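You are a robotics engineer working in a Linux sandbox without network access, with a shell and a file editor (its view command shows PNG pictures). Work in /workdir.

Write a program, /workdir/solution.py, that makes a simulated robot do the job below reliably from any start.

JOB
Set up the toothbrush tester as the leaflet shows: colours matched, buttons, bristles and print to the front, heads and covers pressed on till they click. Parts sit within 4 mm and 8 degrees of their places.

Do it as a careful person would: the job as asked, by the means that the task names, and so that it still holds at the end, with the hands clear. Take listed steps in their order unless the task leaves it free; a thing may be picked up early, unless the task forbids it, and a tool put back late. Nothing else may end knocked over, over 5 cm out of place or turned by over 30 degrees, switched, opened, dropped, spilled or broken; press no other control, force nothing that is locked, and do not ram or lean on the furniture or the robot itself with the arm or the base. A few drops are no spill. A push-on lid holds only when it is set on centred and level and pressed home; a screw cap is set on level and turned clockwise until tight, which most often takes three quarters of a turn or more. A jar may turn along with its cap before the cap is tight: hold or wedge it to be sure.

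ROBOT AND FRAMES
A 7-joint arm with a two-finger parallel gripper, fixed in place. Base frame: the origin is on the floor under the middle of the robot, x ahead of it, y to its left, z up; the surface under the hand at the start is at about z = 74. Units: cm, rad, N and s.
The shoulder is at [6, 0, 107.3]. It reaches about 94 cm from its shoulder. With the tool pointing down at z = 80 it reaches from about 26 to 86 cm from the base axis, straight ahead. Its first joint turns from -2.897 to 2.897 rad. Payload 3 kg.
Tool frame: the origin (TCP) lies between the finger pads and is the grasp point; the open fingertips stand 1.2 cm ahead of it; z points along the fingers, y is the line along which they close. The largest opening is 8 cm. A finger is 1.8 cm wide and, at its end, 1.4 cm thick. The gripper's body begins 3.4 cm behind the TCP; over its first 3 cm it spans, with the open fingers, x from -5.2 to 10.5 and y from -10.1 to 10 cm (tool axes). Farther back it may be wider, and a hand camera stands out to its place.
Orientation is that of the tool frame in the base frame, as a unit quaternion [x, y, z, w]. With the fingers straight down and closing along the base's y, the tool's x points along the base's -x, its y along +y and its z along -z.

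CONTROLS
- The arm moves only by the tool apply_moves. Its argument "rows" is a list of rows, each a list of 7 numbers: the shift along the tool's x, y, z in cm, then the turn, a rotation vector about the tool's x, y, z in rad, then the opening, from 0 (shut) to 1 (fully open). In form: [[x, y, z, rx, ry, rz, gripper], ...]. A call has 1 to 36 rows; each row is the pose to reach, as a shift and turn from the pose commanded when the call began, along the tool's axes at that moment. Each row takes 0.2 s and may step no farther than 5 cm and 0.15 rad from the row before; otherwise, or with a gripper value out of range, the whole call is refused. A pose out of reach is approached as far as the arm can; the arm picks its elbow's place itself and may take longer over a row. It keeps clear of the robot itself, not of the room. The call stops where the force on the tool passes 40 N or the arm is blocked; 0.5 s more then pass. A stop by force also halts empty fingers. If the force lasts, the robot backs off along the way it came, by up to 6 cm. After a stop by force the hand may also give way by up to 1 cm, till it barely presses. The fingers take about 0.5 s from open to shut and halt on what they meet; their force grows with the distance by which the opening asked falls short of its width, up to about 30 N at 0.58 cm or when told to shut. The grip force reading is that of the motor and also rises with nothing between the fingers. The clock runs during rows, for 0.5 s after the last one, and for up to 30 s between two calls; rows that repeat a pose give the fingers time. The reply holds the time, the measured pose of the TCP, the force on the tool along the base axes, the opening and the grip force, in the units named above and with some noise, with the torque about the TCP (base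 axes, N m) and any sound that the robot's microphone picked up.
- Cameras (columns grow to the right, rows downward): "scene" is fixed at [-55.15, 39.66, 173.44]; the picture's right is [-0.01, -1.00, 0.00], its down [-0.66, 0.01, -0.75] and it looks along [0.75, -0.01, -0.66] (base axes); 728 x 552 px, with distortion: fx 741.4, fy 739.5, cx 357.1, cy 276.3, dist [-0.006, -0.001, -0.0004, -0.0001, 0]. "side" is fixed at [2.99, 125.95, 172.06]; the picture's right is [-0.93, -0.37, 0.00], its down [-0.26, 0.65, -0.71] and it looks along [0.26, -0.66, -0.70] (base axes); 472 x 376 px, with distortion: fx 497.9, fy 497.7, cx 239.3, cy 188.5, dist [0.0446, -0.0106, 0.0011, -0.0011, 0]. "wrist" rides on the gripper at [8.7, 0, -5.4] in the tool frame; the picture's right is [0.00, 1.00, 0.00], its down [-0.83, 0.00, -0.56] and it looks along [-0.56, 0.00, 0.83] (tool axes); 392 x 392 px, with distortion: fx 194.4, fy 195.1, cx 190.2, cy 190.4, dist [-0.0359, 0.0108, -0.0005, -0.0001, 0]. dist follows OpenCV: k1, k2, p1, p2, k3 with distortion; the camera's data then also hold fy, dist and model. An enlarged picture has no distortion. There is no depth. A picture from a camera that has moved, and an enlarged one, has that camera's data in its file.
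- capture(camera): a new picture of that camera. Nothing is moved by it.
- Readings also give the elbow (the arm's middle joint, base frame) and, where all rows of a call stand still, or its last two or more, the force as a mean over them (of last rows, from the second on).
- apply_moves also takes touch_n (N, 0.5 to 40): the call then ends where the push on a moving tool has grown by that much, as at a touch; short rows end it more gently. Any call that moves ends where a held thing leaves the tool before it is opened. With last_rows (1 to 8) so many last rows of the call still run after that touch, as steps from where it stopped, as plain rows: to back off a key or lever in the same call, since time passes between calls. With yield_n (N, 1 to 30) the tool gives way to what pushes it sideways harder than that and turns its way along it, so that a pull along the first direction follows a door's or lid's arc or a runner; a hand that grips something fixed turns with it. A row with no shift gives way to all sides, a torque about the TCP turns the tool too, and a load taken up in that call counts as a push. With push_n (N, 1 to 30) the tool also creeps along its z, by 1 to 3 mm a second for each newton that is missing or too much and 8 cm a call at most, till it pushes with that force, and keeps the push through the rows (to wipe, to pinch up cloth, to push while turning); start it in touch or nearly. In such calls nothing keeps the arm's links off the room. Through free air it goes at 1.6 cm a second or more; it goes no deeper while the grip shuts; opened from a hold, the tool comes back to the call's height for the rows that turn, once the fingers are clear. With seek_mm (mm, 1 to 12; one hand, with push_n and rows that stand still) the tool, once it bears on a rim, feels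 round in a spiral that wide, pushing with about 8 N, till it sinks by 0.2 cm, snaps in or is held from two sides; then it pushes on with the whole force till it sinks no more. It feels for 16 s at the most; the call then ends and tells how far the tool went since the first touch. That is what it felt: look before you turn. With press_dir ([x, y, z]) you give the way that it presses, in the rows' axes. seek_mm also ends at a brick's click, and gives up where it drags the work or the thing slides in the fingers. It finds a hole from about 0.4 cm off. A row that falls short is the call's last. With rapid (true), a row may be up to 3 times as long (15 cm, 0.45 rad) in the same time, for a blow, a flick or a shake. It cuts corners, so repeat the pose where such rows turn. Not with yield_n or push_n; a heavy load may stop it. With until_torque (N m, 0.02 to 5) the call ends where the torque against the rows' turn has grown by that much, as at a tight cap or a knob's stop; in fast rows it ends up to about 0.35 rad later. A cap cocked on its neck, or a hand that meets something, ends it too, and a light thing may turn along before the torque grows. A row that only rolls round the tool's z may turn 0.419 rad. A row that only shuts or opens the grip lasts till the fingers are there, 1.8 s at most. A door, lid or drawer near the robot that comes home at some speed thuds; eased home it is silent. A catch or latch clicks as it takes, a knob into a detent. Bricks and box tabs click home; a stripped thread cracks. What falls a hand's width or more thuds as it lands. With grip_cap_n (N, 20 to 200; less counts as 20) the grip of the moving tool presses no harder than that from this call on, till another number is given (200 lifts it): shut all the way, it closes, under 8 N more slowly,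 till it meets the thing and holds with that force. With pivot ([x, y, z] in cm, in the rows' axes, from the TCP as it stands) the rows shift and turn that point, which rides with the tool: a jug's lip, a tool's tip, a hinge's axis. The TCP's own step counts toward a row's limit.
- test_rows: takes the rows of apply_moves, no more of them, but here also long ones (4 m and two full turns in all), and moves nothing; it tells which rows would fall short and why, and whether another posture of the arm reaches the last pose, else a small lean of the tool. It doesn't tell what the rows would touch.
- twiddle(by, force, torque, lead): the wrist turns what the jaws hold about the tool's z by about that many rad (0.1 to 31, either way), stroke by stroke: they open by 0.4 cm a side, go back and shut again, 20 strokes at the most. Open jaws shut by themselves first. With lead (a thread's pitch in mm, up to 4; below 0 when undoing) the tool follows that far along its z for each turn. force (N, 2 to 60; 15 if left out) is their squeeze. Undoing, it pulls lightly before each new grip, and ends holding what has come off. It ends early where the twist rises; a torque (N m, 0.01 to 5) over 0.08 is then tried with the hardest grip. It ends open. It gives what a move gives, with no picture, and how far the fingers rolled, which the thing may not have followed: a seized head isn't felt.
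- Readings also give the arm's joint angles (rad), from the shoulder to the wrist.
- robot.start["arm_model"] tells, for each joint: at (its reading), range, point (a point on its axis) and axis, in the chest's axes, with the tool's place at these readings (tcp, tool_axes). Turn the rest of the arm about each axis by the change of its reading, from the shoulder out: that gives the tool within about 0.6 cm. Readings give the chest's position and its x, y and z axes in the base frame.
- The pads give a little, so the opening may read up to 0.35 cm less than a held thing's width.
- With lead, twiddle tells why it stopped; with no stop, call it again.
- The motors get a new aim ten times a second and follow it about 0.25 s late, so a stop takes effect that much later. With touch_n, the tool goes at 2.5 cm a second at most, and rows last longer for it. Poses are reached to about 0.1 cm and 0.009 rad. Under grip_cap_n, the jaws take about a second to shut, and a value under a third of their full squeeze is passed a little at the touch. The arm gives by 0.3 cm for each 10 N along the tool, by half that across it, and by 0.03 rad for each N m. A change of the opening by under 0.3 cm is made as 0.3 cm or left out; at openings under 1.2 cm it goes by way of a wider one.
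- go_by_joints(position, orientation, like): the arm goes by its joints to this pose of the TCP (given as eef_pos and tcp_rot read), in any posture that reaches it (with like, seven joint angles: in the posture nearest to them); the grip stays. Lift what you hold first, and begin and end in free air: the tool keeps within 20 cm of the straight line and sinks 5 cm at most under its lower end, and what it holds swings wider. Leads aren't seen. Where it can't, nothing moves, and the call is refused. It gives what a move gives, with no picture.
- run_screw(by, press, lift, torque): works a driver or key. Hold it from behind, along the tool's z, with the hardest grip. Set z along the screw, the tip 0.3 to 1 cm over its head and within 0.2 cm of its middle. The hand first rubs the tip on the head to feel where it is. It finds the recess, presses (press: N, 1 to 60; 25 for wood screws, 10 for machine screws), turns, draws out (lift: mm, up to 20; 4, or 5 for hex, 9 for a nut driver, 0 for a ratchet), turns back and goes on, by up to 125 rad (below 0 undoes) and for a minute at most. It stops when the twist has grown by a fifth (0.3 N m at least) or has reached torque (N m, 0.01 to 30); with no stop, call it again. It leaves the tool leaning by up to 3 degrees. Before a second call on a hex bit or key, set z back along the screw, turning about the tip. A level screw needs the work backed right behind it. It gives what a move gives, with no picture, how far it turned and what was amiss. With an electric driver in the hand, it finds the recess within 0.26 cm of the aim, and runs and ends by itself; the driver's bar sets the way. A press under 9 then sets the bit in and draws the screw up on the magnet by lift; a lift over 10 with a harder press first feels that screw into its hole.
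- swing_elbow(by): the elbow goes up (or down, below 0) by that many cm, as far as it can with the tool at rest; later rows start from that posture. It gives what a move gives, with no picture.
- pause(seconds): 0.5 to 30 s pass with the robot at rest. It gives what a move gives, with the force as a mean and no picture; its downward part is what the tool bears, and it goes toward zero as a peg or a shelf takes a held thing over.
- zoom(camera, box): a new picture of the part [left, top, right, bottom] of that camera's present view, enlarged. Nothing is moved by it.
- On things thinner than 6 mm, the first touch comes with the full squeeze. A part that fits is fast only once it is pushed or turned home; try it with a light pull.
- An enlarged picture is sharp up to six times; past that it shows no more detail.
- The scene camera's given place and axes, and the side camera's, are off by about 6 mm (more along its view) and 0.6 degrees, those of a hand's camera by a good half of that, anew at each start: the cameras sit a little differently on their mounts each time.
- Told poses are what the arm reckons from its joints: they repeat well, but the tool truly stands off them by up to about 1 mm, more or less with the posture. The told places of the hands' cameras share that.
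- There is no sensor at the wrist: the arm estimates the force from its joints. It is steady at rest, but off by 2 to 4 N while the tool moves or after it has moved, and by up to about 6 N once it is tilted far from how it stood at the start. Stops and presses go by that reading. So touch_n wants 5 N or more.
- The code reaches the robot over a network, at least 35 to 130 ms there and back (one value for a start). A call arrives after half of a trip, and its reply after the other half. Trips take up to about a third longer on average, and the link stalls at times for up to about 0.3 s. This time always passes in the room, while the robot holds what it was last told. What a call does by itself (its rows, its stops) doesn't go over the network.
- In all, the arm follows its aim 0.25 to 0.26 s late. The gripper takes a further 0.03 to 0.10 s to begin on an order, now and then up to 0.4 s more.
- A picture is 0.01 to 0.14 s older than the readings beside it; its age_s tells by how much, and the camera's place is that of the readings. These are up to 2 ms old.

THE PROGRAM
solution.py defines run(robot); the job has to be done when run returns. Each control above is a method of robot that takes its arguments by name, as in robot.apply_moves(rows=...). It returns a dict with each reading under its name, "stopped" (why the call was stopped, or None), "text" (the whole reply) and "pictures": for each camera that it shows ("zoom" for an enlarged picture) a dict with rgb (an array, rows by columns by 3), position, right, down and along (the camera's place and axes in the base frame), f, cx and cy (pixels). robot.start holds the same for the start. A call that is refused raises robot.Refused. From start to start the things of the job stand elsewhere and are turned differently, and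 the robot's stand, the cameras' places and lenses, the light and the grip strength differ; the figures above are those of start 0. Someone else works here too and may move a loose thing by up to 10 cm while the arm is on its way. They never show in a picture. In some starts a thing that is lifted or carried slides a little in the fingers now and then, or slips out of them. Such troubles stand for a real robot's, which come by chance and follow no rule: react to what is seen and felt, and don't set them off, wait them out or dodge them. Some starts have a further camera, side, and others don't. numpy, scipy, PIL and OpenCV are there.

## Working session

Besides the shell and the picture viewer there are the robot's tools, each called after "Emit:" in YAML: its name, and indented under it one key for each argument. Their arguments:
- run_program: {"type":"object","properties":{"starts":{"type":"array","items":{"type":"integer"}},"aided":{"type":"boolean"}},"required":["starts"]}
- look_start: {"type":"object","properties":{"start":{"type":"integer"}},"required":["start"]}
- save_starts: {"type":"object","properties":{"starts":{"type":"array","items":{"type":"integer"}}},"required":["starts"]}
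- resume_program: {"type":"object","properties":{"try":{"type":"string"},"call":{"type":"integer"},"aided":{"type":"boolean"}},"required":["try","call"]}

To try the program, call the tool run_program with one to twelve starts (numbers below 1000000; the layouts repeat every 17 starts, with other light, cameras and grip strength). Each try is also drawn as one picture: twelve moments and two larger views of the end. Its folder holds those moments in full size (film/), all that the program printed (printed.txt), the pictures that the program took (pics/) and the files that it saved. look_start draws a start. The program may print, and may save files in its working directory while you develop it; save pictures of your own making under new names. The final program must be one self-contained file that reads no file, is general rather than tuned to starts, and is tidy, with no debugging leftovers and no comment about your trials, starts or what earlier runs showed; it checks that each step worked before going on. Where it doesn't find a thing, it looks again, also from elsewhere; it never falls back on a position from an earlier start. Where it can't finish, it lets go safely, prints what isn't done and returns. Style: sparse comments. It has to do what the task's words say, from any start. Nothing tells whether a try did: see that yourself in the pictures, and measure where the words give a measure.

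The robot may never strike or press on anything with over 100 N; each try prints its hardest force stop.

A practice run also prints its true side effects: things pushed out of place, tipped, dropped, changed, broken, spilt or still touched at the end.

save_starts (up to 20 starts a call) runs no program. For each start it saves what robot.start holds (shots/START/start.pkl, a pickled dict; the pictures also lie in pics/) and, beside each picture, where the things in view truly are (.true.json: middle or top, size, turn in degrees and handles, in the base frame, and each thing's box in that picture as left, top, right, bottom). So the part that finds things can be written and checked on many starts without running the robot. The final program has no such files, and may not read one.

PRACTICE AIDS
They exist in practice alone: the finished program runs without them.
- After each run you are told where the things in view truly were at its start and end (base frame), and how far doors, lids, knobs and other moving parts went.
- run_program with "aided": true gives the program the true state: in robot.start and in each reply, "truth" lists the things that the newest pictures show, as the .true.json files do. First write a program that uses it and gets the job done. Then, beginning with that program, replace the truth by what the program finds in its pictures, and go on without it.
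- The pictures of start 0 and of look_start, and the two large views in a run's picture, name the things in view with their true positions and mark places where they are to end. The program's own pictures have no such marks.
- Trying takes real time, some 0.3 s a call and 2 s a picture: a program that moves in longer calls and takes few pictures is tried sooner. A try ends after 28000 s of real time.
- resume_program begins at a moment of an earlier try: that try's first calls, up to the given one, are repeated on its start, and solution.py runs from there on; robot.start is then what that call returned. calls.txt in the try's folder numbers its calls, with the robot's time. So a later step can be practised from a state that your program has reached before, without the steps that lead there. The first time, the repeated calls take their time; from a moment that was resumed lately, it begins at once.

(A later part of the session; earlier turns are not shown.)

```bash
cd /workdir; ls; wc -l src/*.py; cat mk.sh; cat src/1_geo.py src/2_shapes.py
```

```text
cal0.py
cal1.py
cal2.py
col.py
dev.py
exp.py
expc.py
ld.py
lib0.py
m0.npy
meas.py
meas2.py
mk.sh
mont.py
pics
ref.py
runs
sf.py
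shots
showlog.py
solution.py
src
start0
t.py
t2.py
th.py
ts.py
v
x1.py
x2.py
  111 src/1_geo.py
  101 src/2_shapes.py
  193 src/3_see.py
  184 src/4_find.py
  115 src/5_arm.py
   63 src/6_eye.py
  134 src/7_plan.py
  221 src/8_job.py
 1122 total
cd /workdir; cat src/*.py dev.py $1 > solution.py; python -m pyflakes solution.py 2>/dev/null | grep -v "redefinition\|imported but"; python -c "import ast;ast.parse(open('/workdir/solution.py').read())"
"""Sets up the toothbrush tester as its leaflet shows: cradles, handles, heads, covers, back card.

Lengths are in cm and poses are 4x4 matrices. A thing's origin is the middle of its foot, with z up and its
front towards -y.
"""
from dataclasses import dataclass

import cv2
import numpy as np
from scipy import ndimage, optimize
from scipy.spatial import ConvexHull
from scipy.spatial.transform import Rotation

X, Y, Z = np.eye(3)
TABLE = 74.0
COLOURS = ("teal", "pink", "black")


class Trouble(Exception):
    """A step did not work."""


# ---------------------------------------------------------------- geometry

def pose(p=(0, 0, 0), R=None):
    T = np.eye(4)
    T[:3, 3] = p
    if R is not None:
        T[:3, :3] = R
    return T


def turn(w):
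    return cv2.Rodrigues(np.asarray(w, float))[0]


def rotvec(R):
    return Rotation.from_matrix(R[:3, :3]).as_rotvec()


def standing(x, y, z, yaw):
    return pose((x, y, z), turn(yaw * Z))


def shifted(T, d):
    return pose(T[:3, 3] + d, T[:3, :3])


def inverse(T):
    return pose(-T[:3, :3].T @ T[:3, 3], T[:3, :3].T)


def apply(T, points):
    return np.asarray(points, float) @ T[:3, :3].T + T[:3, 3]


def yaw_of(T):
    return np.arctan2(T[1, 0], T[0, 0])


def wrap(a, period=2 * np.pi):
    return (a + period / 2) % period - period / 2


def norm(v):
    return np.linalg.norm(v, axis=-1)


def unit(v):
    return v / norm(v)


def angle(a, b):
    return np.arccos(np.clip(unit(a) @ unit(b), -1, 1))


def down(yaw, tilt=0.0):
    """Tool axes with the camera's side towards yaw; a positive tilt swings the fingers towards that side."""
    return turn(yaw * Z) @ np.diag([1.0, -1, -1]) @ turn(tilt * Y)


def split_twist(R):
    """Splits tool axes into a swing away from straight down and a yaw."""
    axis = np.cross(-Z, R[:3, 2])
    swing = axis / max(norm(axis), 1e-9) * angle(-Z, R[:3, 2])
    return swing, yaw_of(turn(-swing) @ R[:3, :3])


def box(xs, ys, zs):
    return np.array([[x, y, z] for x in xs for y in ys for z in zs], float)


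def slab(a, b, z0, z1):
    return box((-a, a), (-b, b), (z0, z1))


def rounded(a, b, r, z, n=5):
    t = np.linspace(0, np.pi / 2, n)
    quarter = np.c_[a - r + r * np.cos(t), b - r + r * np.sin(t), np.full(n, z)]
    return np.vstack([quarter * (i, j, 1) for i in (-1, 1) for j in (-1, 1)])


def lathe(*rings):
    t = np.linspace(0, 2 * np.pi, 32, endpoint=False)
    return np.vstack([np.c_[r * np.cos(t), r * np.sin(t), np.full(len(t), z)] for z, r in rings])


def disc(z, *rings):
    """Rings (y, radius) about a level axis that runs from front to back at height z."""
    return lathe(*rings)[:, [0, 2, 1]] + z * Z


# ---------------------------------------------------------------- the things

@dataclass
class Shape:
    solids: list            # convex pieces as (vertices, ink); ink None is the thing's own colour
    marks: tuple = ()       # flat marks as (vertices, ink, outward normal)

    def __post_init__(self):
        self.vertices = np.vstack([v for v, _ in self.solids])
        self.skin = np.vstack([skin(v) for v, _ in self.solids])
        self.planes = [np.unique(ConvexHull(v).equations.round(4), axis=0) for v, _ in self.solids]


def skin(vertices, step=0.9):
    """Points all over the surface of a convex piece."""
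    points = []
    for a, b, c in vertices[ConvexHull(vertices).simplices]:
        n = int(max(norm(a - b), norm(b - c), norm(c - a)) / step) + 1
        i, j = np.triu_indices(n + 1)
        points.append(a + np.outer(j / n, b - a) + np.outer(i / n, c - b))
    points = np.vstack(points)
    points = points[np.argsort(-norm(points - vertices.mean(0)))]
    return points[np.unique(np.round(points / (0.6 * step)), axis=0, return_index=True)[1]]


POCKETS = (-7.8, 0.0, 7.8)
SHAPES = {
    "plinth": Shape([(slab(12.49, 5.98, 0, 3), None)], [(slab(10.05, 0.17, 2.93, 2.93) + (0, 4.6, 0), "black", Z)]),
    "cradle": Shape([(np.vstack([rounded(2.0 - cut, 2.4 - cut, 0.22 - cut, z) for cut, z in
                                 ((0.1, 0), (0, 0.17), (0, 2.02), (0.09, 2.13), (0.2, 2.2))]), None),
                     (np.vstack([slab(0.5, 0.3, 2.2, 3.1), slab(0.4, 0.2, 3.1, 3.2)]), None)]),
    "handle": Shape([(lathe((0, 1.3), (0.2, 1.35), (6.7, 1.35), (12.4, 1.145), (13.0, 0.79)), None),
                     (lathe((13.0, 0.19), (14.66, 0.19), (14.8, 0.1)), "steel")],
                    [(disc(9.5, (-1.26, 0.52)), "white", -Y)]
                    + [(disc(z, (-1.37, 0.135)), "white", -Y) for z in (5.78, 6.58, 7.38)]),
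    "head": Shape([(lathe((0, 0.72), (1.14, 0.72), (1.99, 0.66), (3.59, 0.4)), None),
                   (lathe((3.59, 0.4), (5.9, 0.28)), None),
                   (disc(6.3, (0.3, 0.61), (-0.3, 0.61)), None),
                   (disc(6.3, (-0.3, 0.56), (-0.89, 0.56)), "bristle")],
                  [(disc(6.3, (-0.91, 0.31)), "sky", -Y)]),
    "cover": Shape([(np.vstack([rounded(half, half, r, z) for half, r, z in
                                ((0.95, 0.46, 0), (0.95, 0.46, 1.75), (0.86, 0.39, 1.95), (0.65, 0.28, 2.1))]), None)],
                   [(box((-0.4, 0.4), (-0.95,), (z - 0.075, z + 0.075)) @ side.T, "black", side @ -Y)
                    for side in (turn(k * np.pi / 2 * Z) for k in range(4)) for z in (0.8, 1.3)]),
    "card": Shape([(slab(10, 0.15, 0, 14), None)]),
    "handle holder": Shape([(slab(9.5, 3, 0, 3.4), None)]),
    "head holder": Shape([(slab(8.5, 2.5, 0, 1.2), None)]),
    "poster holder": Shape([(slab(11.25, 3, 0, 2.6), None)]),
    "leaflet": Shape([(np.array([[x, y, z] for x in (-21, 21) for y, z in ((0, 0), (0.4, 0), (14.1, 26.5), (14.5, 26.3))]),
                       None)]),
}


def finger_pieces(opening):
    """The fingers' outline in the tool frame."""
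    h = opening / 2
    pad = box((-0.95, 0.95), (h - 0.05, h + 1.45), (-1.1, 1.25))
    shank = np.vstack([box((-1.0, 1.0), (h + 0.5, h + 1.6), (-0.2,)), box((-1.3, 1.3), (h + 0.6, h + 2.9), (-3.6,))])
    return [piece * (1, side, 1) for piece in (pad, shank) for side in (-1, 1)]


@dataclass(eq=False)
class Thing:
    kind: str
    ink: str
    T: np.ndarray = None
    base: "Thing" = None    # what it belongs on
    seat: tuple = None      # its place there
    done: bool = False
    refuted: tuple = ()     # places where a close look did not find it
    shape: Shape = None

    def __post_init__(self):
        self.shape = self.shape or SHAPES[self.kind]

    @property
    def name(self):
        return f"{self.ink} {self.kind}" if self.ink in COLOURS else self.kind

    def points(self, T=None):
        return apply(self.T if T is None else T, self.shape.vertices)

    def middle(self, T=None):
        points = self.points(T)
        return (points.min(0) + points.max(0)) / 2


    def pieces(self):
        return [apply(self.T, vertices) for vertices, _ in self.shape.solids]

    def hides(self, eye, points):
        """Which of the points lie behind this thing, seen from the eye."""
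        eye, points = apply(inverse(self.T), eye), apply(inverse(self.T), points)
        hidden = np.zeros(len(points), bool)
        for planes in self.shape.planes:
            start, end = planes[:, :3] @ eye + planes[:, 3] - 0.12, points @ planes[:, :3].T + planes[:, 3] - 0.12
            t = start / np.where(abs(start - end) < 1e-9, 1e-9, start - end)
            enter, leave = np.where(start > 0, t, 0).max(1), np.where((start <= 0) & (end > 0), t, 1).min(1)
            hidden |= (enter < leave) & ~((start > 0) & (end > 0)).any(1)
        return hidden
```

```bash
cd /workdir; cat src/3_see.py src/4_find.py
```

```text
# ---------------------------------------------------------------- pictures

CAMERA = pose((8.67, 0, -5.34), turn(-0.5971 * Y) @ turn(np.pi / 2 * Z))
INKS = {
    "teal": (-1, 0.8, 0.2), "pink": (1, -1, 0), "blue": (-0.5, -0.5, 1), "sky": (-1, 0, 1),
    "black": (-0.33, -0.33, -0.33), "grey": (-0.33, -0.33, -0.33), "white": (0.4, 0.4, 0.2),
}


class View:
    """A picture, with its camera's pose and what of the hand is in the way."""

    def __init__(self, picture, camera, blinds=()):
        self.rgb = np.asarray(picture["rgb"])[..., :3].astype(np.float32)
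        self.smooth = cv2.GaussianBlur(self.rgb, (0, 0), 0.9)
        self.f, self.centre = picture["f"], np.array([picture["cx"], picture["cy"]])
        self.camera = camera
        self.size = np.array(self.rgb.shape[1::-1])
        self.blind = self.draw(blinds, grow=2 + int(self.f / 150))

    def project(self, points):
        q = (points - self.camera[:3, 3]) @ self.camera[:3, :3]
        return self.centre + self.f * q[..., :2] / np.maximum(q[..., 2:], 0.3)

    def on_level(self, pixels, z):
        pixels = np.asarray(pixels, float)
        rays = np.concatenate([(pixels - self.centre) / self.f, np.ones_like(pixels[..., :1])], -1) @ self.camera[:3, :3].T
        return self.camera[:3, 3] + rays * (z - self.camera[2, 3]) / np.minimum(rays[..., 2:], -1e-3)

    def draw(self, pieces, grow=0):
        mask = np.zeros(self.rgb.shape[:2], np.uint8)
        for piece in pieces:
            corners = np.clip(self.project(piece), -1e4, 1e4) * 16
            cv2.fillConvexPoly(mask, cv2.convexHull(corners.astype(np.int32)), 1, shift=4)
        if grow:
            mask = cv2.dilate(mask, cv2.getStructuringElement(cv2.MORPH_ELLIPSE, (2 * grow + 1,) * 2))
        return mask > 0

    def sample(self, pixels, image=None):
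        pixels = np.asarray(pixels, np.float32).reshape(-1, *np.shape(pixels)[-2:])
        return cv2.remap(self.smooth if image is None else image, pixels, None, cv2.INTER_CUBIC,
                         borderMode=cv2.BORDER_REPLICATE)

    def shows(self, pixels, border=3):
        inside = ((pixels >= border) & (pixels < self.size - border)).all(-1)
        col, row = np.clip(pixels, 0, self.size - 1).astype(int).T
        return inside & ~self.blind[row, col]

    def scale(self, point):
        return self.f / ((point - self.camera[:3, 3]) @ self.camera[:3, 2])


def rim(view, vertices, T, step):
    """Points along the outline of a convex piece, their outward normals in the picture, and that outline."""
    pixels = view.project(apply(T, vertices))
    a = cv2.convexHull(pixels.astype(np.float32), returnPoints=False)[:, 0]
    b = np.roll(a, -1)
    run = pixels[b] - pixels[a]
    length = np.maximum(norm(run), 1e-6)
    normals = np.c_[run[:, 1], -run[:, 0]] / length[:, None]
    normals *= np.sign(((pixels[a] - pixels[a].mean(0)) * normals).sum())
    ends = np.cumsum(length)
    n = int(np.clip(ends[-1] / step, 8, 400))
    along = (np.arange(n) + 0.5) * ends[-1] / n
    k = np.searchsorted(ends, along)
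    t = 1 - ((ends[k] - along) / length[k])[:, None]
    return vertices[a[k]] * (1 - t) + vertices[b[k]] * t, normals[k], (pixels[a], normals)


def outline(view, thing, T, others=(), step=5):
    """The edges of a thing that the view should show, as (points in the thing's frame, normals, ink)."""
    rims = [rim(view, vertices, T, step) for vertices, _ in thing.shape.solids]
    edges = []
    for i, ((points, normals, _), (_, ink)) in enumerate(zip(rims, thing.shape.solids)):
        pixels = view.project(apply(T, points))
        keep = view.shows(pixels)
        for j, (_, _, (corners, sides)) in enumerate(rims):
            if j != i:
                keep &= ((pixels + 1.5 * normals) @ sides.T - (corners * sides).sum(1)).max(1) > 0.5
        edges.append((points[keep], normals[keep], ink or thing.ink))
    for vertices, ink, normal in thing.shape.marks:
        if angle(T[:3, :3] @ normal, view.camera[:3, 3] - apply(T, vertices.mean(0))) < 1.25:
            points, normals, _ = rim(view, vertices, T, step * 0.6)
            keep = view.shows(view.project(apply(T, points)))
            edges.append((points[keep], normals[keep], ink))
    for other in others:
        seen = [~other.hides(view.camera[:3, 3], apply(T, points)) for points, _, _ in edges]
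        edges = [(points[keep], normals[keep], ink) for (points, normals, ink), keep in zip(edges, seen)]
    return [edge for edge in edges if len(edge[0])]


def in_front(view, thing, T, others):
    """Those of the other things that may hide some of this one."""
    pixels = view.project(thing.points(T))
    low, high = pixels.min(0) - 15, pixels.max(0) + 15
    spans = [(other, view.project(other.points())) for other in others if other is not thing]
    return [other for other, span in spans if (span.max(0) > low).all() and (span.min(0) < high).all()]


def find_edges(view, pixels, normals, ink, reach):
    """Searches along each normal for the edge of a patch of that ink; gives its offset and how clear it is."""
    offsets = np.arange(-np.ceil(reach) - 3, np.ceil(reach) + 3.1, 0.5)
    spots = pixels[:, None] + normals[:, None] * offsets[:, None]
    side = 1.3 * normals[:, None, ::-1] * (1, -1)
    profile = (view.sample(spots) + view.sample(spots + side) + view.sample(spots - side)) / 3
    slope = np.gradient(profile, axis=1) * 2
    steep = norm(slope) / np.sqrt(3)
    fall = np.maximum(-slope @ np.array(INKS.get(ink, (0, 0, 0))), 0.35 * steep)
    level = profile.mean(2) + 15
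    score = np.sqrt(fall / level) * np.exp(-0.5 * (offsets / (0.8 * reach + 0.5)) ** 2)
    score[:, :6] = score[:, -6:] = 0
    rows = np.arange(len(pixels))[:, None]
    near = score.argmax(1)[:, None].clip(4, len(offsets) - 5) + np.arange(-3, 4)
    best = near[rows, steep[rows, near].argmax(1)[:, None]]
    a, b, c = (steep[rows, best + k][:, 0] for k in (-1, 0, 1))
    offset = offsets[best[:, 0]] + 0.5 * np.clip(0.5 * (a - c) / np.minimum(a - 2 * b + c, -1e-6), -1, 1)
    clear = np.clip((fall / level)[rows, near].max(1) / 0.012 - 0.5, 0, 1) * (b >= np.maximum(a, c))
    return offset, clear


def matches(view, thing, T, reach, others=()):
    """Pairs the thing's outline with edges in the picture: points, normals, found pixels and weights."""
    found = []
    for points, normals, ink in outline(view, thing, T, others):
        pixels = view.project(apply(T, points))
        offset, clear = find_edges(view, pixels, normals, ink, reach)
        found.append((points, normals, pixels + normals * offset[:, None], clear))
    if not found:
        return np.zeros((0, 3)), np.zeros((0, 2)), np.zeros((0, 2)), np.zeros(0)
    return tuple(np.concatenate(part) for part in zip(*found))


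@dataclass
class Fit:
    T: np.ndarray
    met: int        # points of the outline that lie on an edge in the pictures
    missed: int

    @property
    def share(self):
        return self.met / max(self.met + self.missed, 25)


def fit(views, thing, T, slack, reach, others=(), frame=None):
    """Fits the thing's outline to the views, from pose T. slack is how far it may be off along and about the
    axes of frame (by default the room's axes at its middle), and reach how far its edges may be."""
    frame = pose(thing.middle(T)) if frame is None else frame
    local = inverse(frame) @ T
    scales = [max(view.scale(thing.middle(T)), 0) for view in views]
    prior = 1 / np.append(np.maximum(slack, 1e-5), 0.2 + 0.01 * min(scales)) ** 2
    screens = [in_front(view, thing, T, others) for view in views]
    x = np.zeros(7)
    for share in (1, 1, 0.6, 0.35, 0.2, 0.1, 0, 0):
        spans = [np.clip(share * reach * scale, 2 + 0.03 * scale, 70) for scale in scales]
        pairs = [matches(view, thing, T, span, screen) for view, span, screen in zip(views, spans, screens)]
        for _ in range(4):
            H, g, met = np.diag(prior), -prior * x, []
            for view, span, scale, (points, normals, found, clear) in zip(views, spans, scales, pairs):
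                world = apply(T, points)
                pixels = view.project(world)
                miss = ((found - pixels) * normals).sum(1) - x[6]
                depth = (world - view.camera[:3, 3]) @ view.camera[:3, 2]
                pull = np.c_[view.f * normals, -((pixels - view.centre) * normals).sum(1)] / depth[:, None]
                pull = pull @ view.camera[:3, :3].T @ frame[:3, :3]
                J = np.c_[pull, np.cross(apply(inverse(frame), world) - x[:3], pull), np.ones(len(miss))]
                weight = 0.25 * clear / (1 + (miss / (0.35 * span)) ** 2) ** 2 / max(1, 0.2 * span) ** 2
                H += J.T @ (J * weight[:, None])
                g += J.T @ (miss * weight)
                met.append((clear > 0.3) & (abs(miss) < 1.0 + 0.012 * scale))
            x += np.linalg.solve(H, g)
            T = frame @ pose(x[:3], turn(x[3:6])) @ local
    met = np.concatenate(met)
    return Fit(T, int(met.sum()), int((~met).sum()))


def fit_held(view, part, tool, grip, opening, others):
    """Fits a part between the fingers; it counts as having slid only if that agrees clearly better."""
    fingers = Thing("fingers", "grey", tool, shape=Shape([(piece, None) for piece in finger_pieces(opening)]))
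    settings = dict(others=[*others, fingers], frame=tool)
    spin = 0.03 if part.kind in ("handle", "head") else 0.005
    still = fit([view], part, tool @ grip, (0.04, 0.04, 0.04, 0.005, 0.005, spin), 0.1, **settings)
    starts = [tool @ grip]
    if still.share < 0.85:
        starts += [shifted(tool @ pose(R=turn(swing * Y)) @ grip, -drop * Z)
                   for swing in (0, -0.2, 0.2) for drop in (0, 0.5, 1.0) if swing or drop]
    slid = best_fit([view], part, starts, (0.4, 0.05, 0.4, 0.01, 0.1, 3 * spin), 0.4, **settings)
    return slid if slid.share > still.share + 0.05 else still


def best_fit(views, thing, starts, *settings, **options):
    fits = [fit(views, thing, T, *settings, **options) for T in starts]
    return max(fits, key=lambda found: found.met - found.missed)

# ---------------------------------------------------------------- finding things

# Bounds of brightness, log(red / green) and log(blue / green), all relative to the table.
TONES = {
    "teal": ((0.15, 1.4), (-9, -0.45), (-0.1, 0.32)),
    "pink": ((0.35, 2.0), (0.22, 9), (0.05, 0.4)),
    "blue": ((0.15, 1.0), (-9, 0.0), (0.36, 9)),
    "sky": ((0.6, 2.0), (-0.7, -0.09), (0.08, 0.45)),
    "white": ((1.2, 9), (-0.11, 0.09), (-0.07, 0.16)),
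    "black": ((-9, 0.43), (-0.3, 0.2), (-0.03, 0.3)),
    "grey": ((0.15, 0.7), (-0.22, 0.12), (0.04, 0.28)),
    "table": ((0.62, 1.35), (-0.12, 0.12), (-0.1, 0.11)),
}


def ink_map(view, ink, local=False):
    """How well each pixel agrees with an ink, from 0 to 1."""
    colour = view.smooth / np.median(view.smooth[~view.blind], 0)
    log, bright = np.log(colour + 0.03), colour.mean(2)
    if local:
        around = cv2.medianBlur(np.clip(bright[::4, ::4] * 100, 0, 255).astype(np.uint8), 15)
        bright = bright / np.clip(cv2.resize(around, view.size) / 100, 0.92, 1.25)
    tones = bright, log[..., 0] - log[..., 1], log[..., 2] - log[..., 1]
    return np.prod([np.clip(np.minimum(tone - low, high - tone) / soft + 0.5, 0, 1)
                    for tone, (low, high), soft in zip(tones, TONES[ink], (0.16, 0.1, 0.08))], 0)


def probes(thing, rest):
    """Points that show the thing's ink from above, and points just round it, for a thing at that pose."""
    if thing.kind in ("leaflet", "card"):
        half, low, high, lean = (21, 1, 26.5, 0.53) if thing.kind == "leaflet" else (10, 5, 14, 0)
        board = rest @ pose(R=np.c_[X, Y, Z + lean * Y])
        across, up = np.linspace(1 - half, half - 1, 8), np.linspace(low, high - 1, 5)
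        around = box((-half - 2, half + 2), (0,), up), box(across[::2], (0,), (-2, high + 2))
        return apply(board, box(across, (0,), up)), apply(board, np.vstack(around))
    body = thing.shape.solids[0][0] if thing.kind == "cradle" else np.vstack([v for v, ink in thing.shape.solids if not ink])
    middle, half = (body.max(0) + body.min(0)) / 2, np.ptp(body, axis=0) / 2
    counts = np.clip(half + 0.25, 1, 6).astype(int)
    steps = [np.linspace(-1, 1, n) * max(0.55 * h, h - 0.9) * (n > 1) for h, n in zip(half, counts)]
    inner, body = apply(rest, box(*steps) + middle), apply(rest, body)
    top = body[:, 2].max()
    inner[:, 2] += (top - inner[:, 2]) * (0.6 if top < TABLE + 4 else 0.15)
    corners = cv2.boxPoints(cv2.minAreaRect(body[:, :2].astype(np.float32)))
    outer = []
    for a, b in zip(corners, np.roll(corners, 1, 0)):
        away = unit((a + b) / 2 - corners.mean(0)) * (0.8 + 0.3 * min(top - TABLE, 3))
        outer += [(*(a + t * (b - a) + away), inner[:, 2].mean()) for t in (0.15, 0.5, 0.85)]
    return inner, np.array(outer)


def patch(centre, radius, step):
    span = np.arange(-radius, radius + 0.01, step)
    return box(centre[0] + span, centre[1] + span, (0,))


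def search(views, thing, rests, spots, others):
    """Tries the thing at all spots, resting in each of the given ways; gives the best pose and its score."""
    known = [(other, piece) for other in others for piece in other.pieces()]
    alike = [piece for other, piece in known if other.kind == "leaflet" or other.ink == thing.ink
             or (thing.ink == "black" and other.ink == "grey" and other.kind != thing.kind + " holder")]
    inks, rings = [], []
    for view in views:
        ink = ring = np.where(view.draw(alike, grow=3), 0.15, ink_map(view, thing.ink, thing.kind == "cradle"))
        if thing.kind in ("cradle", "cover"):
            ring = np.maximum(ink, (1 - ink_map(view, "table")) * ~view.draw([piece for _, piece in known], grow=3))
        inks.append(np.dstack([ink * ~view.blind, ~view.blind]).astype(np.float32))
        rings.append(np.dstack([ring * ~view.blind, ~view.blind]).astype(np.float32))

    def inked(places, points, images):
        total = 0
        for view, image in zip(views, images):
            pixels = view.project(places[:, None] + points).astype(np.float32)
            total += np.vstack([cv2.remap(image, part, None, cv2.INTER_LINEAR).mean(1)
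                                for part in np.array_split(pixels, len(pixels) // 30000 + 1)])
        return total[:, 0] / (total[:, 1] + 0.2 * (min(len(views), 5) - total[:, 1]).clip(0))

    level = probes(thing, rests[0])[0].mean(0) * Z
    spots = spots[inked(spots, level[None], [cv2.dilate(image, np.ones((13, 13))) for image in inks]) > 0.3]
    for refuted in thing.refuted:
        spots = spots[norm(spots[:, :2] - refuted[:2]) > 1.5]
    best = None, 0.0
    for rest in rests if len(spots) else ():
        inner, outer = probes(thing, rest)
        places = spots - inner.mean(0) * (1, 1, 0)
        score = inked(places, inner, inks) - inked(places, outer, rings)
        if score.max() > best[1]:
            ties = places[(score > score.max() - 0.03) & (norm(places - places[score.argmax()]) < 3)]
            best = shifted(rest, ties.mean(0)), score.max()
    return best


# ---------------------------------------------------------------- what stands where

STORED = {"handle": 0.6, "head": 1.2, "card": 0.4}      # height of a part's foot in its holder
SOCKETS = {"handle": (-6.2, 0, 6.2), "head": (-5.5, 0, 5.5), "card": (0,)}
FLAT = (1.5, 1.5, 0, 0, 0, 0.2)


def likenesses(thing, T):
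    """The turns of a thing that look much alike."""
    count, period = {"cradle": (2, np.pi), "cover": (2, np.pi / 2), "handle": (8, 2 * np.pi),
                     "head": (8, 2 * np.pi)}.get(thing.kind, (1, 0))
    return [T @ standing(0, 0, 0, k * period / count) for k in range(count)]


class Table:
    """The things of the job, and where they were last seen."""

    def __init__(self):
        self.plinth, self.leaflet = Thing("plinth", "blue"), Thing("leaflet", "white")
        self.holders = {kind: Thing(name + " holder", "grey")
                        for kind, name in (("handle", "handle"), ("head", "head"), ("card", "poster"))}
        self.parts = [Thing("cradle", "white") for _ in POCKETS]
        self.parts += [Thing(kind, ink) for kind in ("handle", "head", "cover") for ink in COLOURS]
        self.parts.append(Thing("card", "sky"))

    def known(self, *but):
        things = self.plinth, self.leaflet, *self.holders.values(), *self.parts
        return [thing for thing in things if thing.T is not None and thing not in but]

    def seek(self, views, thing, centre, radius):
        """Looks for an upright thing round a centre; notes its pose if it is there."""
        large = np.ptp(thing.shape.vertices[:, 0]) > 10
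        count, period = {"handle": (1, np.pi), "head": (1, np.pi), "cover": (1, np.pi),
                         "cradle": (8, np.pi)}.get(thing.kind, (22, np.pi))
        yaws = np.arctan2(centre[1], centre[0]) - np.pi / 2 + wrap(np.arange(count) * period / count, period)
        rests = [standing(0, 0, TABLE + STORED.get(thing.kind, 0), yaw) for yaw in yaws]
        T, score = search(views, thing, rests, patch(centre, radius, 1.0 if large else 0.45), self.known(thing))
        thing.T = None
        if score > (0.6 if thing.kind == "cover" else 0.33):
            starts = likenesses(thing, T)[:2 if thing.kind in ("cradle", "cover") else 1]
            slack = FLAT[:5] + (0 if thing.kind in ("handle", "head") else 0.2,)
            found = best_fit(views, thing, starts, slack, 3 if large else 0.7, self.known())
            thing.T = found.T if found.share > 0.45 else None if large else T
        return thing.T is not None

    def seek_stored(self, views, part):
        """Looks for a part in the sockets of its holder."""
        holder = self.holders[part.kind]
        if holder.T is None:
            return False
        sockets = apply(holder.T, box(SOCKETS[part.kind], (0,), (0,))) * (1, 1, 0)
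        rest = pose((0, 0, TABLE + STORED[part.kind]), holder.T[:3, :3])
        T, score = search(views, part, [rest], np.vstack([patch(s, 0.3, 0.15) for s in sockets]), self.known(part))
        part.T = shifted(rest, sockets[norm(sockets - T[:3, 3]).argmin()]) if score > 0.2 else None
        return part.T is not None

    def take_stock(self, views, held=None):
        """Finds the leaflet, the holders and the loose parts; gives the parts that it could not find."""
        centre = self.plinth.T[:3, 3]
        loose = [part for part in self.parts if not part.done and part is not held]
        for part in loose:
            part.T = None
        self.seek(views, self.leaflet, centre, 60)
        for kind in ("card", "handle", "cradle", "cover", "head"):
            parts = sorted((part for part in loose if part.kind == kind), key=lambda part: part.ink != "pink")
            holder = self.holders.get(kind)
            if holder and holder.T is not None:
                self.seek(views, holder, holder.T[:3, 3], 14)
            elif holder and parts and self.seek(views, parts[0], centre, 65):
                self.seek(views, holder, parts[0].T[:3, 3], 8)
            for part in parts:
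                if kind not in ("handle", "head") or not self.seek_stored(views, part):
                    self.seek(views, part, centre, 65)
        return [part for part in loose if part.T is None]

    def read_labels(self, view):
        """Gives each part its place, by the colours of the labels on the plinth's front."""
        spots = [view.project(apply(self.plinth.T, box(u + np.linspace(-1.5, 1.5, 7), (-6,), (1.3, 1.5, 1.7))))
                 for u in POCKETS]
        labels = np.log([np.median(view.sample(pixels)[0], 0) + 3 for pixels in spots])
        redness = labels[:, 0] - labels[:, 1]
        teal, black, pink = np.argsort(redness)
        if min(redness[pink] - redness[black], redness[black] - redness[teal]) < 0.2:
            return False
        for k, pocket in enumerate((teal, pink, black)):
            cradle, handle, head, cover = self.parts[k:12:3]
            cradle.base, cradle.seat = self.plinth, (POCKETS[pocket], -1.2, 2.3)
            handle.base, handle.seat = cradle, (0, 0, 2.2)
            head.base, head.seat = handle, (0, 0, 13.0)
            cover.base, cover.seat = head, (0, -0.3, 5.1)
        self.parts[-1].base, self.parts[-1].seat = self.plinth, (0, 4.6, 1.0)
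        return True
```

```bash
cd /workdir; cat src/5_arm.py src/6_eye.py src/7_plan.py
```

```text
# ---------------------------------------------------------------- the arm

class Arm:
    """Moves the tool, keeps track of where it is and was told to be, and models the arm's reach."""

    def __init__(self, robot):
        self.robot = robot
        self.sounds = []
        self.read(robot.start)
        self.aim = self.at.copy()
        self.width = min(self.opening, 8.0)
        model = robot.start["arm_model"]
        chest = pose(robot.start["chest position"], np.array(robot.start["chest axes"]).T)
        self.zero, self.limits = np.array(model["at"]), np.array(model["range"])
        self.pivots = apply(chest, model["point"])
        self.axes = np.array([unit(chest[:3, :3] @ axis) for axis in model["axis"]])
        self.tool = chest @ pose(model["tcp"], Rotation.from_matrix(np.array(model["tool_axes"]).T).as_matrix())

    def read(self, reply):
        self.at = pose(reply["eef_pos"], Rotation.from_quat(reply["tcp_rot"]).as_matrix())
        self.joints = np.array(reply["joint angles"])
        self.opening, self.force = reply["opening"], np.array(reply["force"])
        if reply.get("heard"):
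            self.sounds.append(str(reply["heard"]))
        return reply.get("stopped")

    def chain(self, q):
        T, pivots, axes = np.eye(4), np.empty((7, 3)), np.empty((7, 3))
        for i in range(7):
            pivots[i], axes[i] = apply(T, self.pivots[i]), T[:3, :3] @ self.axes[i]
            R = turn(self.axes[i] * (q[i] - self.zero[i]))
            T = T @ pose(self.pivots[i] - R @ self.pivots[i], R)
        return T @ self.tool, pivots, axes

    def bearing(self, T):
        d = T[:3, 3] - self.pivots[0]
        return np.arctan2(d[1], d[0])

    def roll(self, T):
        """About what the last joint reads at this pose."""
        middle = self.limits[6].mean()
        return middle + wrap(self.bearing(T) + np.pi - split_twist(T)[1] - middle)

    def solve(self, T):
        """Joint angles, elbow up, that reach the pose with some room to spare; None if there are none."""
        q = np.array([self.bearing(T), 0.3, 0, 1.9, 0, 0.9, self.roll(T)])
        low, high = self.limits[:, 0] + 0.08, self.limits[:, 1] - 0.08
        low[3] = 0.56
        for _ in range(40):
            tool, pivots, axes = self.chain(q)
            error = np.r_[(T[:3, 3] - tool[:3, 3]) / 40, cv2.Rodrigues(T[:3, :3] @ tool[:3, :3].T)[0][:, 0]]
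            if norm(error) < 2e-3:
                return q
            J = np.vstack([np.cross(axes, tool[:3, 3] - pivots).T / 40, axes.T]) * (1, 1, 0.4, 1, 1, 1, 1)
            step = J.T @ np.linalg.solve(J @ J.T + 2e-3 * np.eye(6), error) * (1, 1, 0.4, 1, 1, 1, 1)
            q = np.clip(q + step / max(1, norm(step) / 0.5), low, high)
        return None

    def line(self, A, B, step=4.0, ease=False):
        """Poses from A to B; the tool turns the way round that the last joint allows."""
        (swing_a, yaw_a), (swing_b, yaw_b) = split_twist(A), split_twist(B)
        spin = wrap(yaw_b - yaw_a)
        if abs(spin) > 0.4:
            allowed = self.bearing(B) - self.bearing(A) - self.roll(B) + self.roll(A)
            spin += 2 * np.pi * np.round((allowed - spin) / (2 * np.pi))
        rows = max(norm(B[:3, 3] - A[:3, 3]) / step, (abs(spin) + norm(swing_b - swing_a)) / 0.13)
        n = max(1, int(np.ceil(rows * (1.3 if ease else 1))))
        ts = np.arange(1, n + 1) / n
        if ease:
            ts = ts - 0.28 * np.sin(2 * np.pi * ts) / (2 * np.pi)
        return [pose(A[:3, 3] + t * (B[:3, 3] - A[:3, 3]),
                     turn(swing_a + t * (swing_b - swing_a)) @ down(yaw_a + t * spin)) for t in ts]

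    def follow(self, poses, **options):
        """Runs the tool through the poses; tells whether it got through without a stop."""
        for i in range(0, len(poses), 36):
            steps = [inverse(self.aim) @ T for T in poses[i:i + 36]]
            turns = [rotvec(step) for step in steps]
            for k in range(1, len(turns)):
                if norm(turns[k] - turns[k - 1]) > 3:
                    turns[k] = turns[k] - 2 * np.pi * unit(turns[k])
            rows = [[*map(float, step[:3, 3]), *map(float, w), self.width / 8] for step, w in zip(steps, turns)]
            stopped = self.read(self.robot.apply_moves(rows=rows, **options))
            self.aim = pose(poses[i:i + 36][-1][:3, 3], turn(rotvec(poses[i:i + 36][-1])))
            if stopped:
                same_axes = norm(rotvec(inverse(self.at) @ self.aim)) < 0.015 and "measured" not in stopped
                self.aim = pose(self.at[:3, 3], (self.aim if same_axes else self.at)[:3, :3])
                return False
        return True

    def through(self, stations, step=3.6):
        """Free moves along straight lines, to rest at the last station."""
        poses = [self.aim]
        for T in stations:
            poses += self.line(poses[-1], T, step, ease=True)
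        arrived = self.follow(poses[1:] + poses[-1:])
        off = inverse(self.at) @ self.aim
        if norm(off[:3, 3]) > 0.35 or norm(rotvec(off)) > 0.02:
            self.aim = self.at.copy()
        off = inverse(self.at) @ stations[-1]
        return arrived and norm(off[:3, 3]) < 0.8 and norm(rotvec(off)) < 0.04

    def shift(self, d, step=1.0, **options):
        return self.follow(self.line(self.aim, shifted(self.aim, d), step) + [shifted(self.aim, d)], **options)

    def trim(self, T, step=0.8, **options):
        """A short move that takes the measured pose, rather than the commanded one, to T."""
        target = pose(self.aim[:3, 3] + T[:3, 3] - self.at[:3, 3], T[:3, :3] @ self.at[:3, :3].T @ self.aim[:3, :3])
        return self.follow(self.line(self.aim, target, step) + [target], **options)

    def jaws(self, width, rows=3, **options):
        self.width = float(np.clip(width, 0, 8))
        self.follow([self.aim] * rows, **options)


class Eye:
    """The wrist camera."""

    def __init__(self, arm):
        self.arm = arm
        self.mount = CAMERA.copy()
        self.lens = arm.robot.capture(camera="wrist")["pictures"]["wrist"]

    def zoom(self, frame, held=False):
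        picture = self.arm.robot.zoom(camera="wrist", box=[int(v) for v in frame])["pictures"]["zoom"]
        axes = np.stack([picture["right"], picture["down"], picture["along"]], 1)
        tool = pose(self.arm.at[:3, 3], Rotation.from_matrix(axes @ CAMERA[:3, :3].T).as_matrix())
        hand = [box((-3, 2.0), (-10, 10), (-5, -3.4))] + ([] if held else finger_pieces(self.arm.opening))
        view = View(picture, tool @ self.mount, [apply(tool, piece) for piece in hand])
        view.tool = tool
        return view

    def wide(self):
        return self.zoom((0, 0, *self.lens["rgb"].shape[1::-1]))

    def shoot(self, points, margin=0.5, held=False):
        """An enlarged picture that just takes in these points."""
        q = apply(inverse(self.arm.at @ self.mount), points)
        depth = np.maximum(q[:, 2:], 1)
        pixels = self.lens["f"] * q[:, :2] / depth + (self.lens["cx"], self.lens["cy"])
        size = np.array(self.lens["rgb"].shape[1::-1])
        low, high = np.clip(pixels.min(0), 0, size), np.clip(pixels.max(0), 0, size)
        half = np.clip((high - low).max() / 2 + 3 + margin * self.lens["f"] / depth.mean(), size.max() / 12, size.min() / 2)
        middle = np.clip((low + high) / 2, half, size - half)
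        return self.zoom((*(middle - half), *(middle + half)), held)

    def station(self, target, yaw, elevation, distance):
        """The tool pose from which the camera sees the target a little above the fingers."""
        R = down(yaw, elevation - 1.13)
        sight = np.array([np.cos(yaw) * np.cos(elevation), np.sin(yaw) * np.cos(elevation), np.sin(elevation)])
        return pose(target + distance * sight - R @ CAMERA[:3, 3], R)

    def calibrate(self, views, plinth):
        """Finds how the camera really sits on the hand, and the plinth's pose, from views of the plinth's top."""
        start = plinth.T

        def place(x):
            for view in views:
                view.camera = view.tool @ CAMERA @ pose(x[:3], turn(x[3:6]))
            return start @ standing(*x[6:10])

        def misses(x):
            T = place(x)
            edges = [(((found - view.project(apply(T, points))) * normals).sum(1) - x[10]) * clear * (points[:, 2] > 2.99)
                     for view, (points, normals, found, clear) in zip(views, pairs)]
            return np.concatenate(edges + [x[:3] / 0.5, x[3:6] / 0.01, x[10:] / 0.3])

        x = np.zeros(11)
        for reach in (20, 14, 9, 5, 3, 2):
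            pairs = [matches(view, plinth, place(x), reach) for view in views]
            result = optimize.least_squares(misses, x, loss="cauchy", f_scale=reach / 4,
                                            x_scale=[1] * 3 + [0.03] * 3 + [1] * 3 + [0.05, 10])
            x = result.x
        plinth.T = place(x)
        self.mount = CAMERA @ pose(x[:3], turn(x[3:6]))
        return np.median(abs(result.fun[result.fun != 0]))


# ---------------------------------------------------------------- planning

HOVER = 6.0
SYMMETRY = {"cradle": 2, "cover": 4}


@dataclass(eq=False)
class Grasp:
    T: np.ndarray       # the tool's pose in the thing's frame
    width: float
    cost: float


def grasps(points, yaws, tilts, width, cost=0.0):
    return [Grasp(pose(point, down(yaw, tilt)), width, cost + 0.05 * k)
            for k, point in enumerate(points) for yaw in yaws for tilt in tilts]


FRONT, BACK = -np.pi / 2, np.pi / 2
TILTS = (0, -0.25, 0.25, -0.5, 0.5)
GRASPS = {
    "cradle": grasps([(0, 0, 2.2), (0, 0, 2.55)], (FRONT, BACK), TILTS + (-0.8, 0.8), 4.0)
    + grasps([(0, 0, 2.2), (0, 0, 2.55)], (0, np.pi), TILTS + (-0.8, 0.8), 4.8, 0.03),
    "handle": [grasp for aside in (0, -0.5, 0.5, -1, 1, -1.57, 1.57, -2.3, 2.3, 3.14)
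               for grasp in grasps([(0, 0, 12)], [FRONT + aside], TILTS, 2.35, 0.3 * abs(aside))],
    "head": grasps([(0, 0, 4.9)], [FRONT], TILTS, 0.9) + grasps([(0, 0, 4.9)], [BACK], TILTS, 0.9, 0.3),
    "cover": grasps([(0, 0, 1.6), (0, 0, 1.9)], (FRONT, BACK, 0, np.pi), TILTS, 1.9),
    "card": [grasp for side in (-1, 1) for way in (-1, 1) for grasp in
             grasps([(9.1 * side, 0, 13.1)], [0 if way > 0 else np.pi], -side * way * np.arange(0.75, 1.3, 0.1), 0.3)],
}


def hand_boxes(opening):
    """Lowest and highest (x, |y|, z) of boxes round the hand, in the tool frame. The first three are a finger."""
    h = opening / 2
    return np.array([[(-0.95, h, -1.1), (0.95, h + 1.45, 1.22)],
                     [(-1.1, h + 0.4, -2.0), (1.1, h + 2.2, -0.6)],
                     [(-1.3, h + 0.4, -3.4), (1.3, h + 2.9, -2.0)],
                     [(-3.3, -3.3, -11), (3.3, 10.3, -3.4)],
                     [(-5.3, -2.3, -9), (10.6, 2.3, -3.4)],
                     [(-5.5, -5.5, -30), (5.5, 5.5, -11)]])


def box_gap(points, low, high):
    if not len(points):
        return np.inf
    out = np.maximum(low - points, points - high)
    return (norm(np.maximum(out, 0)) + np.minimum(out.max(1), 0)).min()


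class Planner:
    """Finds grasps and paths that the arm reaches and that keep clear of the things on the table."""

    def __init__(self, arm, table):
        self.arm, self.table = arm, table

    def surfaces(self, *but):
        return np.vstack([np.zeros((1, 3))] + [apply(thing.T, thing.shape.skin) for thing in self.table.known(*but)])

    def clearance(self, T, opening, surfaces, load=None):
        """The least gap from the hand, or from a load (thing, its pose in the tool frame), to these surfaces
        and the table. The fingers count as 0.3 cm thinner."""
        local = apply(inverse(T), surfaces[norm(surfaces - T[:3, 3]) < 34])
        folded = np.c_[local[:, 0], abs(local[:, 1]), local[:, 2]]
        gaps = []
        for i, (low, high) in enumerate(hand_boxes(opening)):
            lowest = apply(T, box(*zip(low * (1, 0, 1) - high * Y, high)))[:, 2].min()
            gaps.append(min(box_gap(folded, low, high), lowest - TABLE) + 0.3 * (i < 3))
        if load:
            thing, grip = load
            corners = thing.shape.vertices
            gaps += [box_gap(apply(inverse(grip), local), corners.min(0), corners.max(0)),
                     thing.points(T @ grip)[:, 2].min() - TABLE]
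        return min(gaps)

    def reachable(self, T, surfaces):
        joints = self.arm.solve(T)
        if joints is None:
            return False
        pivots = self.arm.chain(joints)[1]
        forearm = np.linspace(pivots[3], pivots[5], 8)
        return forearm[:, 2].min() > TABLE + 8 and all(norm(surfaces - point).min() > 8 for point in forearm)

    def usable(self, part, T, grasp, surfaces):
        """Whether the hand can come down on the part, were it at T, with this grasp."""
        tool, opening = T @ grasp.T, grasp.width + 1.6
        own = apply(inverse(grasp.T), part.shape.skin)
        if min(box_gap(np.c_[own[:, 0], abs(own[:, 1]), own[:, 2]], *b) for b in hand_boxes(opening)[3:]) < 0.45:
            return False
        return (all(self.clearance(shifted(tool, rise * Z), opening, surfaces) > 0.45 for rise in (0, 1.5, 3.5, HOVER))
                and all(self.reachable(shifted(tool, rise * Z), surfaces) for rise in (0, HOVER)))

    def link(self, part, source, targets, memory):
        """The best grasp that serves both at the source pose and at one of the target poses, with that target."""
        surfaces = self.surfaces(part)

        def lean(T, grasp):
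            return angle(T[:3, :3] @ grasp.T[:3, 2], -Z)

        def cost(choice):
            grasp, target = choice
            tool = target @ grasp.T
            askew = abs(wrap(split_twist(tool)[1] - self.arm.bearing(tool) - np.pi))
            return grasp.cost + lean(source, grasp) ** 2 + lean(target, grasp) ** 2 + 0.04 * askew

        def usable(T, grasp):
            key = T.tobytes(), id(grasp)
            if key not in memory:
                memory[key] = self.usable(part, T, grasp, surfaces)
            return memory[key]

        choices = [(grasp, target) for grasp in GRASPS[part.kind] for target in targets
                   if max(lean(source, grasp), lean(target, grasp)) < 1.3]
        for grasp, target in sorted(choices, key=cost):
            if usable(source, grasp) and usable(target, grasp):
                return grasp, target
        return None

    def path(self, goal, opening, load=None):
        """Stations that lead up, across and down to the goal."""
        arm, start = self.arm, self.arm.aim
        surfaces = self.surfaces(*(load or ())[:1])
        ends = [min(1.5, self.clearance(T, opening, surfaces, load) - 0.15) for T in (start, goal)]
        near = norm(goal[:2, 3] - start[:2, 3]) < 3
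        needs = ends[0], min(ends) if near else 2.0, ends[1]
        heights = np.r_[start[2, 3], goal[2, 3], np.arange(TABLE + 8, TABLE + 60, 2.5)]
        for height in sorted(heights, key=lambda z: abs(z - start[2, 3]) + abs(z - goal[2, 3]) - 0.1 * z):
            stations = [shifted(T, (height - T[2, 3]) * Z) for T in (start, goal)] + [goal]
            legs = [arm.line(A, B, 2.0) for A, B in zip([start] + stations, stations)]
            if (all(self.clearance(T, opening, surfaces, load) >= needs[k] for k in (1, 2, 0) for T in legs[k])
                    and all(self.reachable(T, surfaces) for T in legs[1][::-3] + [goal])):
                return stations
        return None
```

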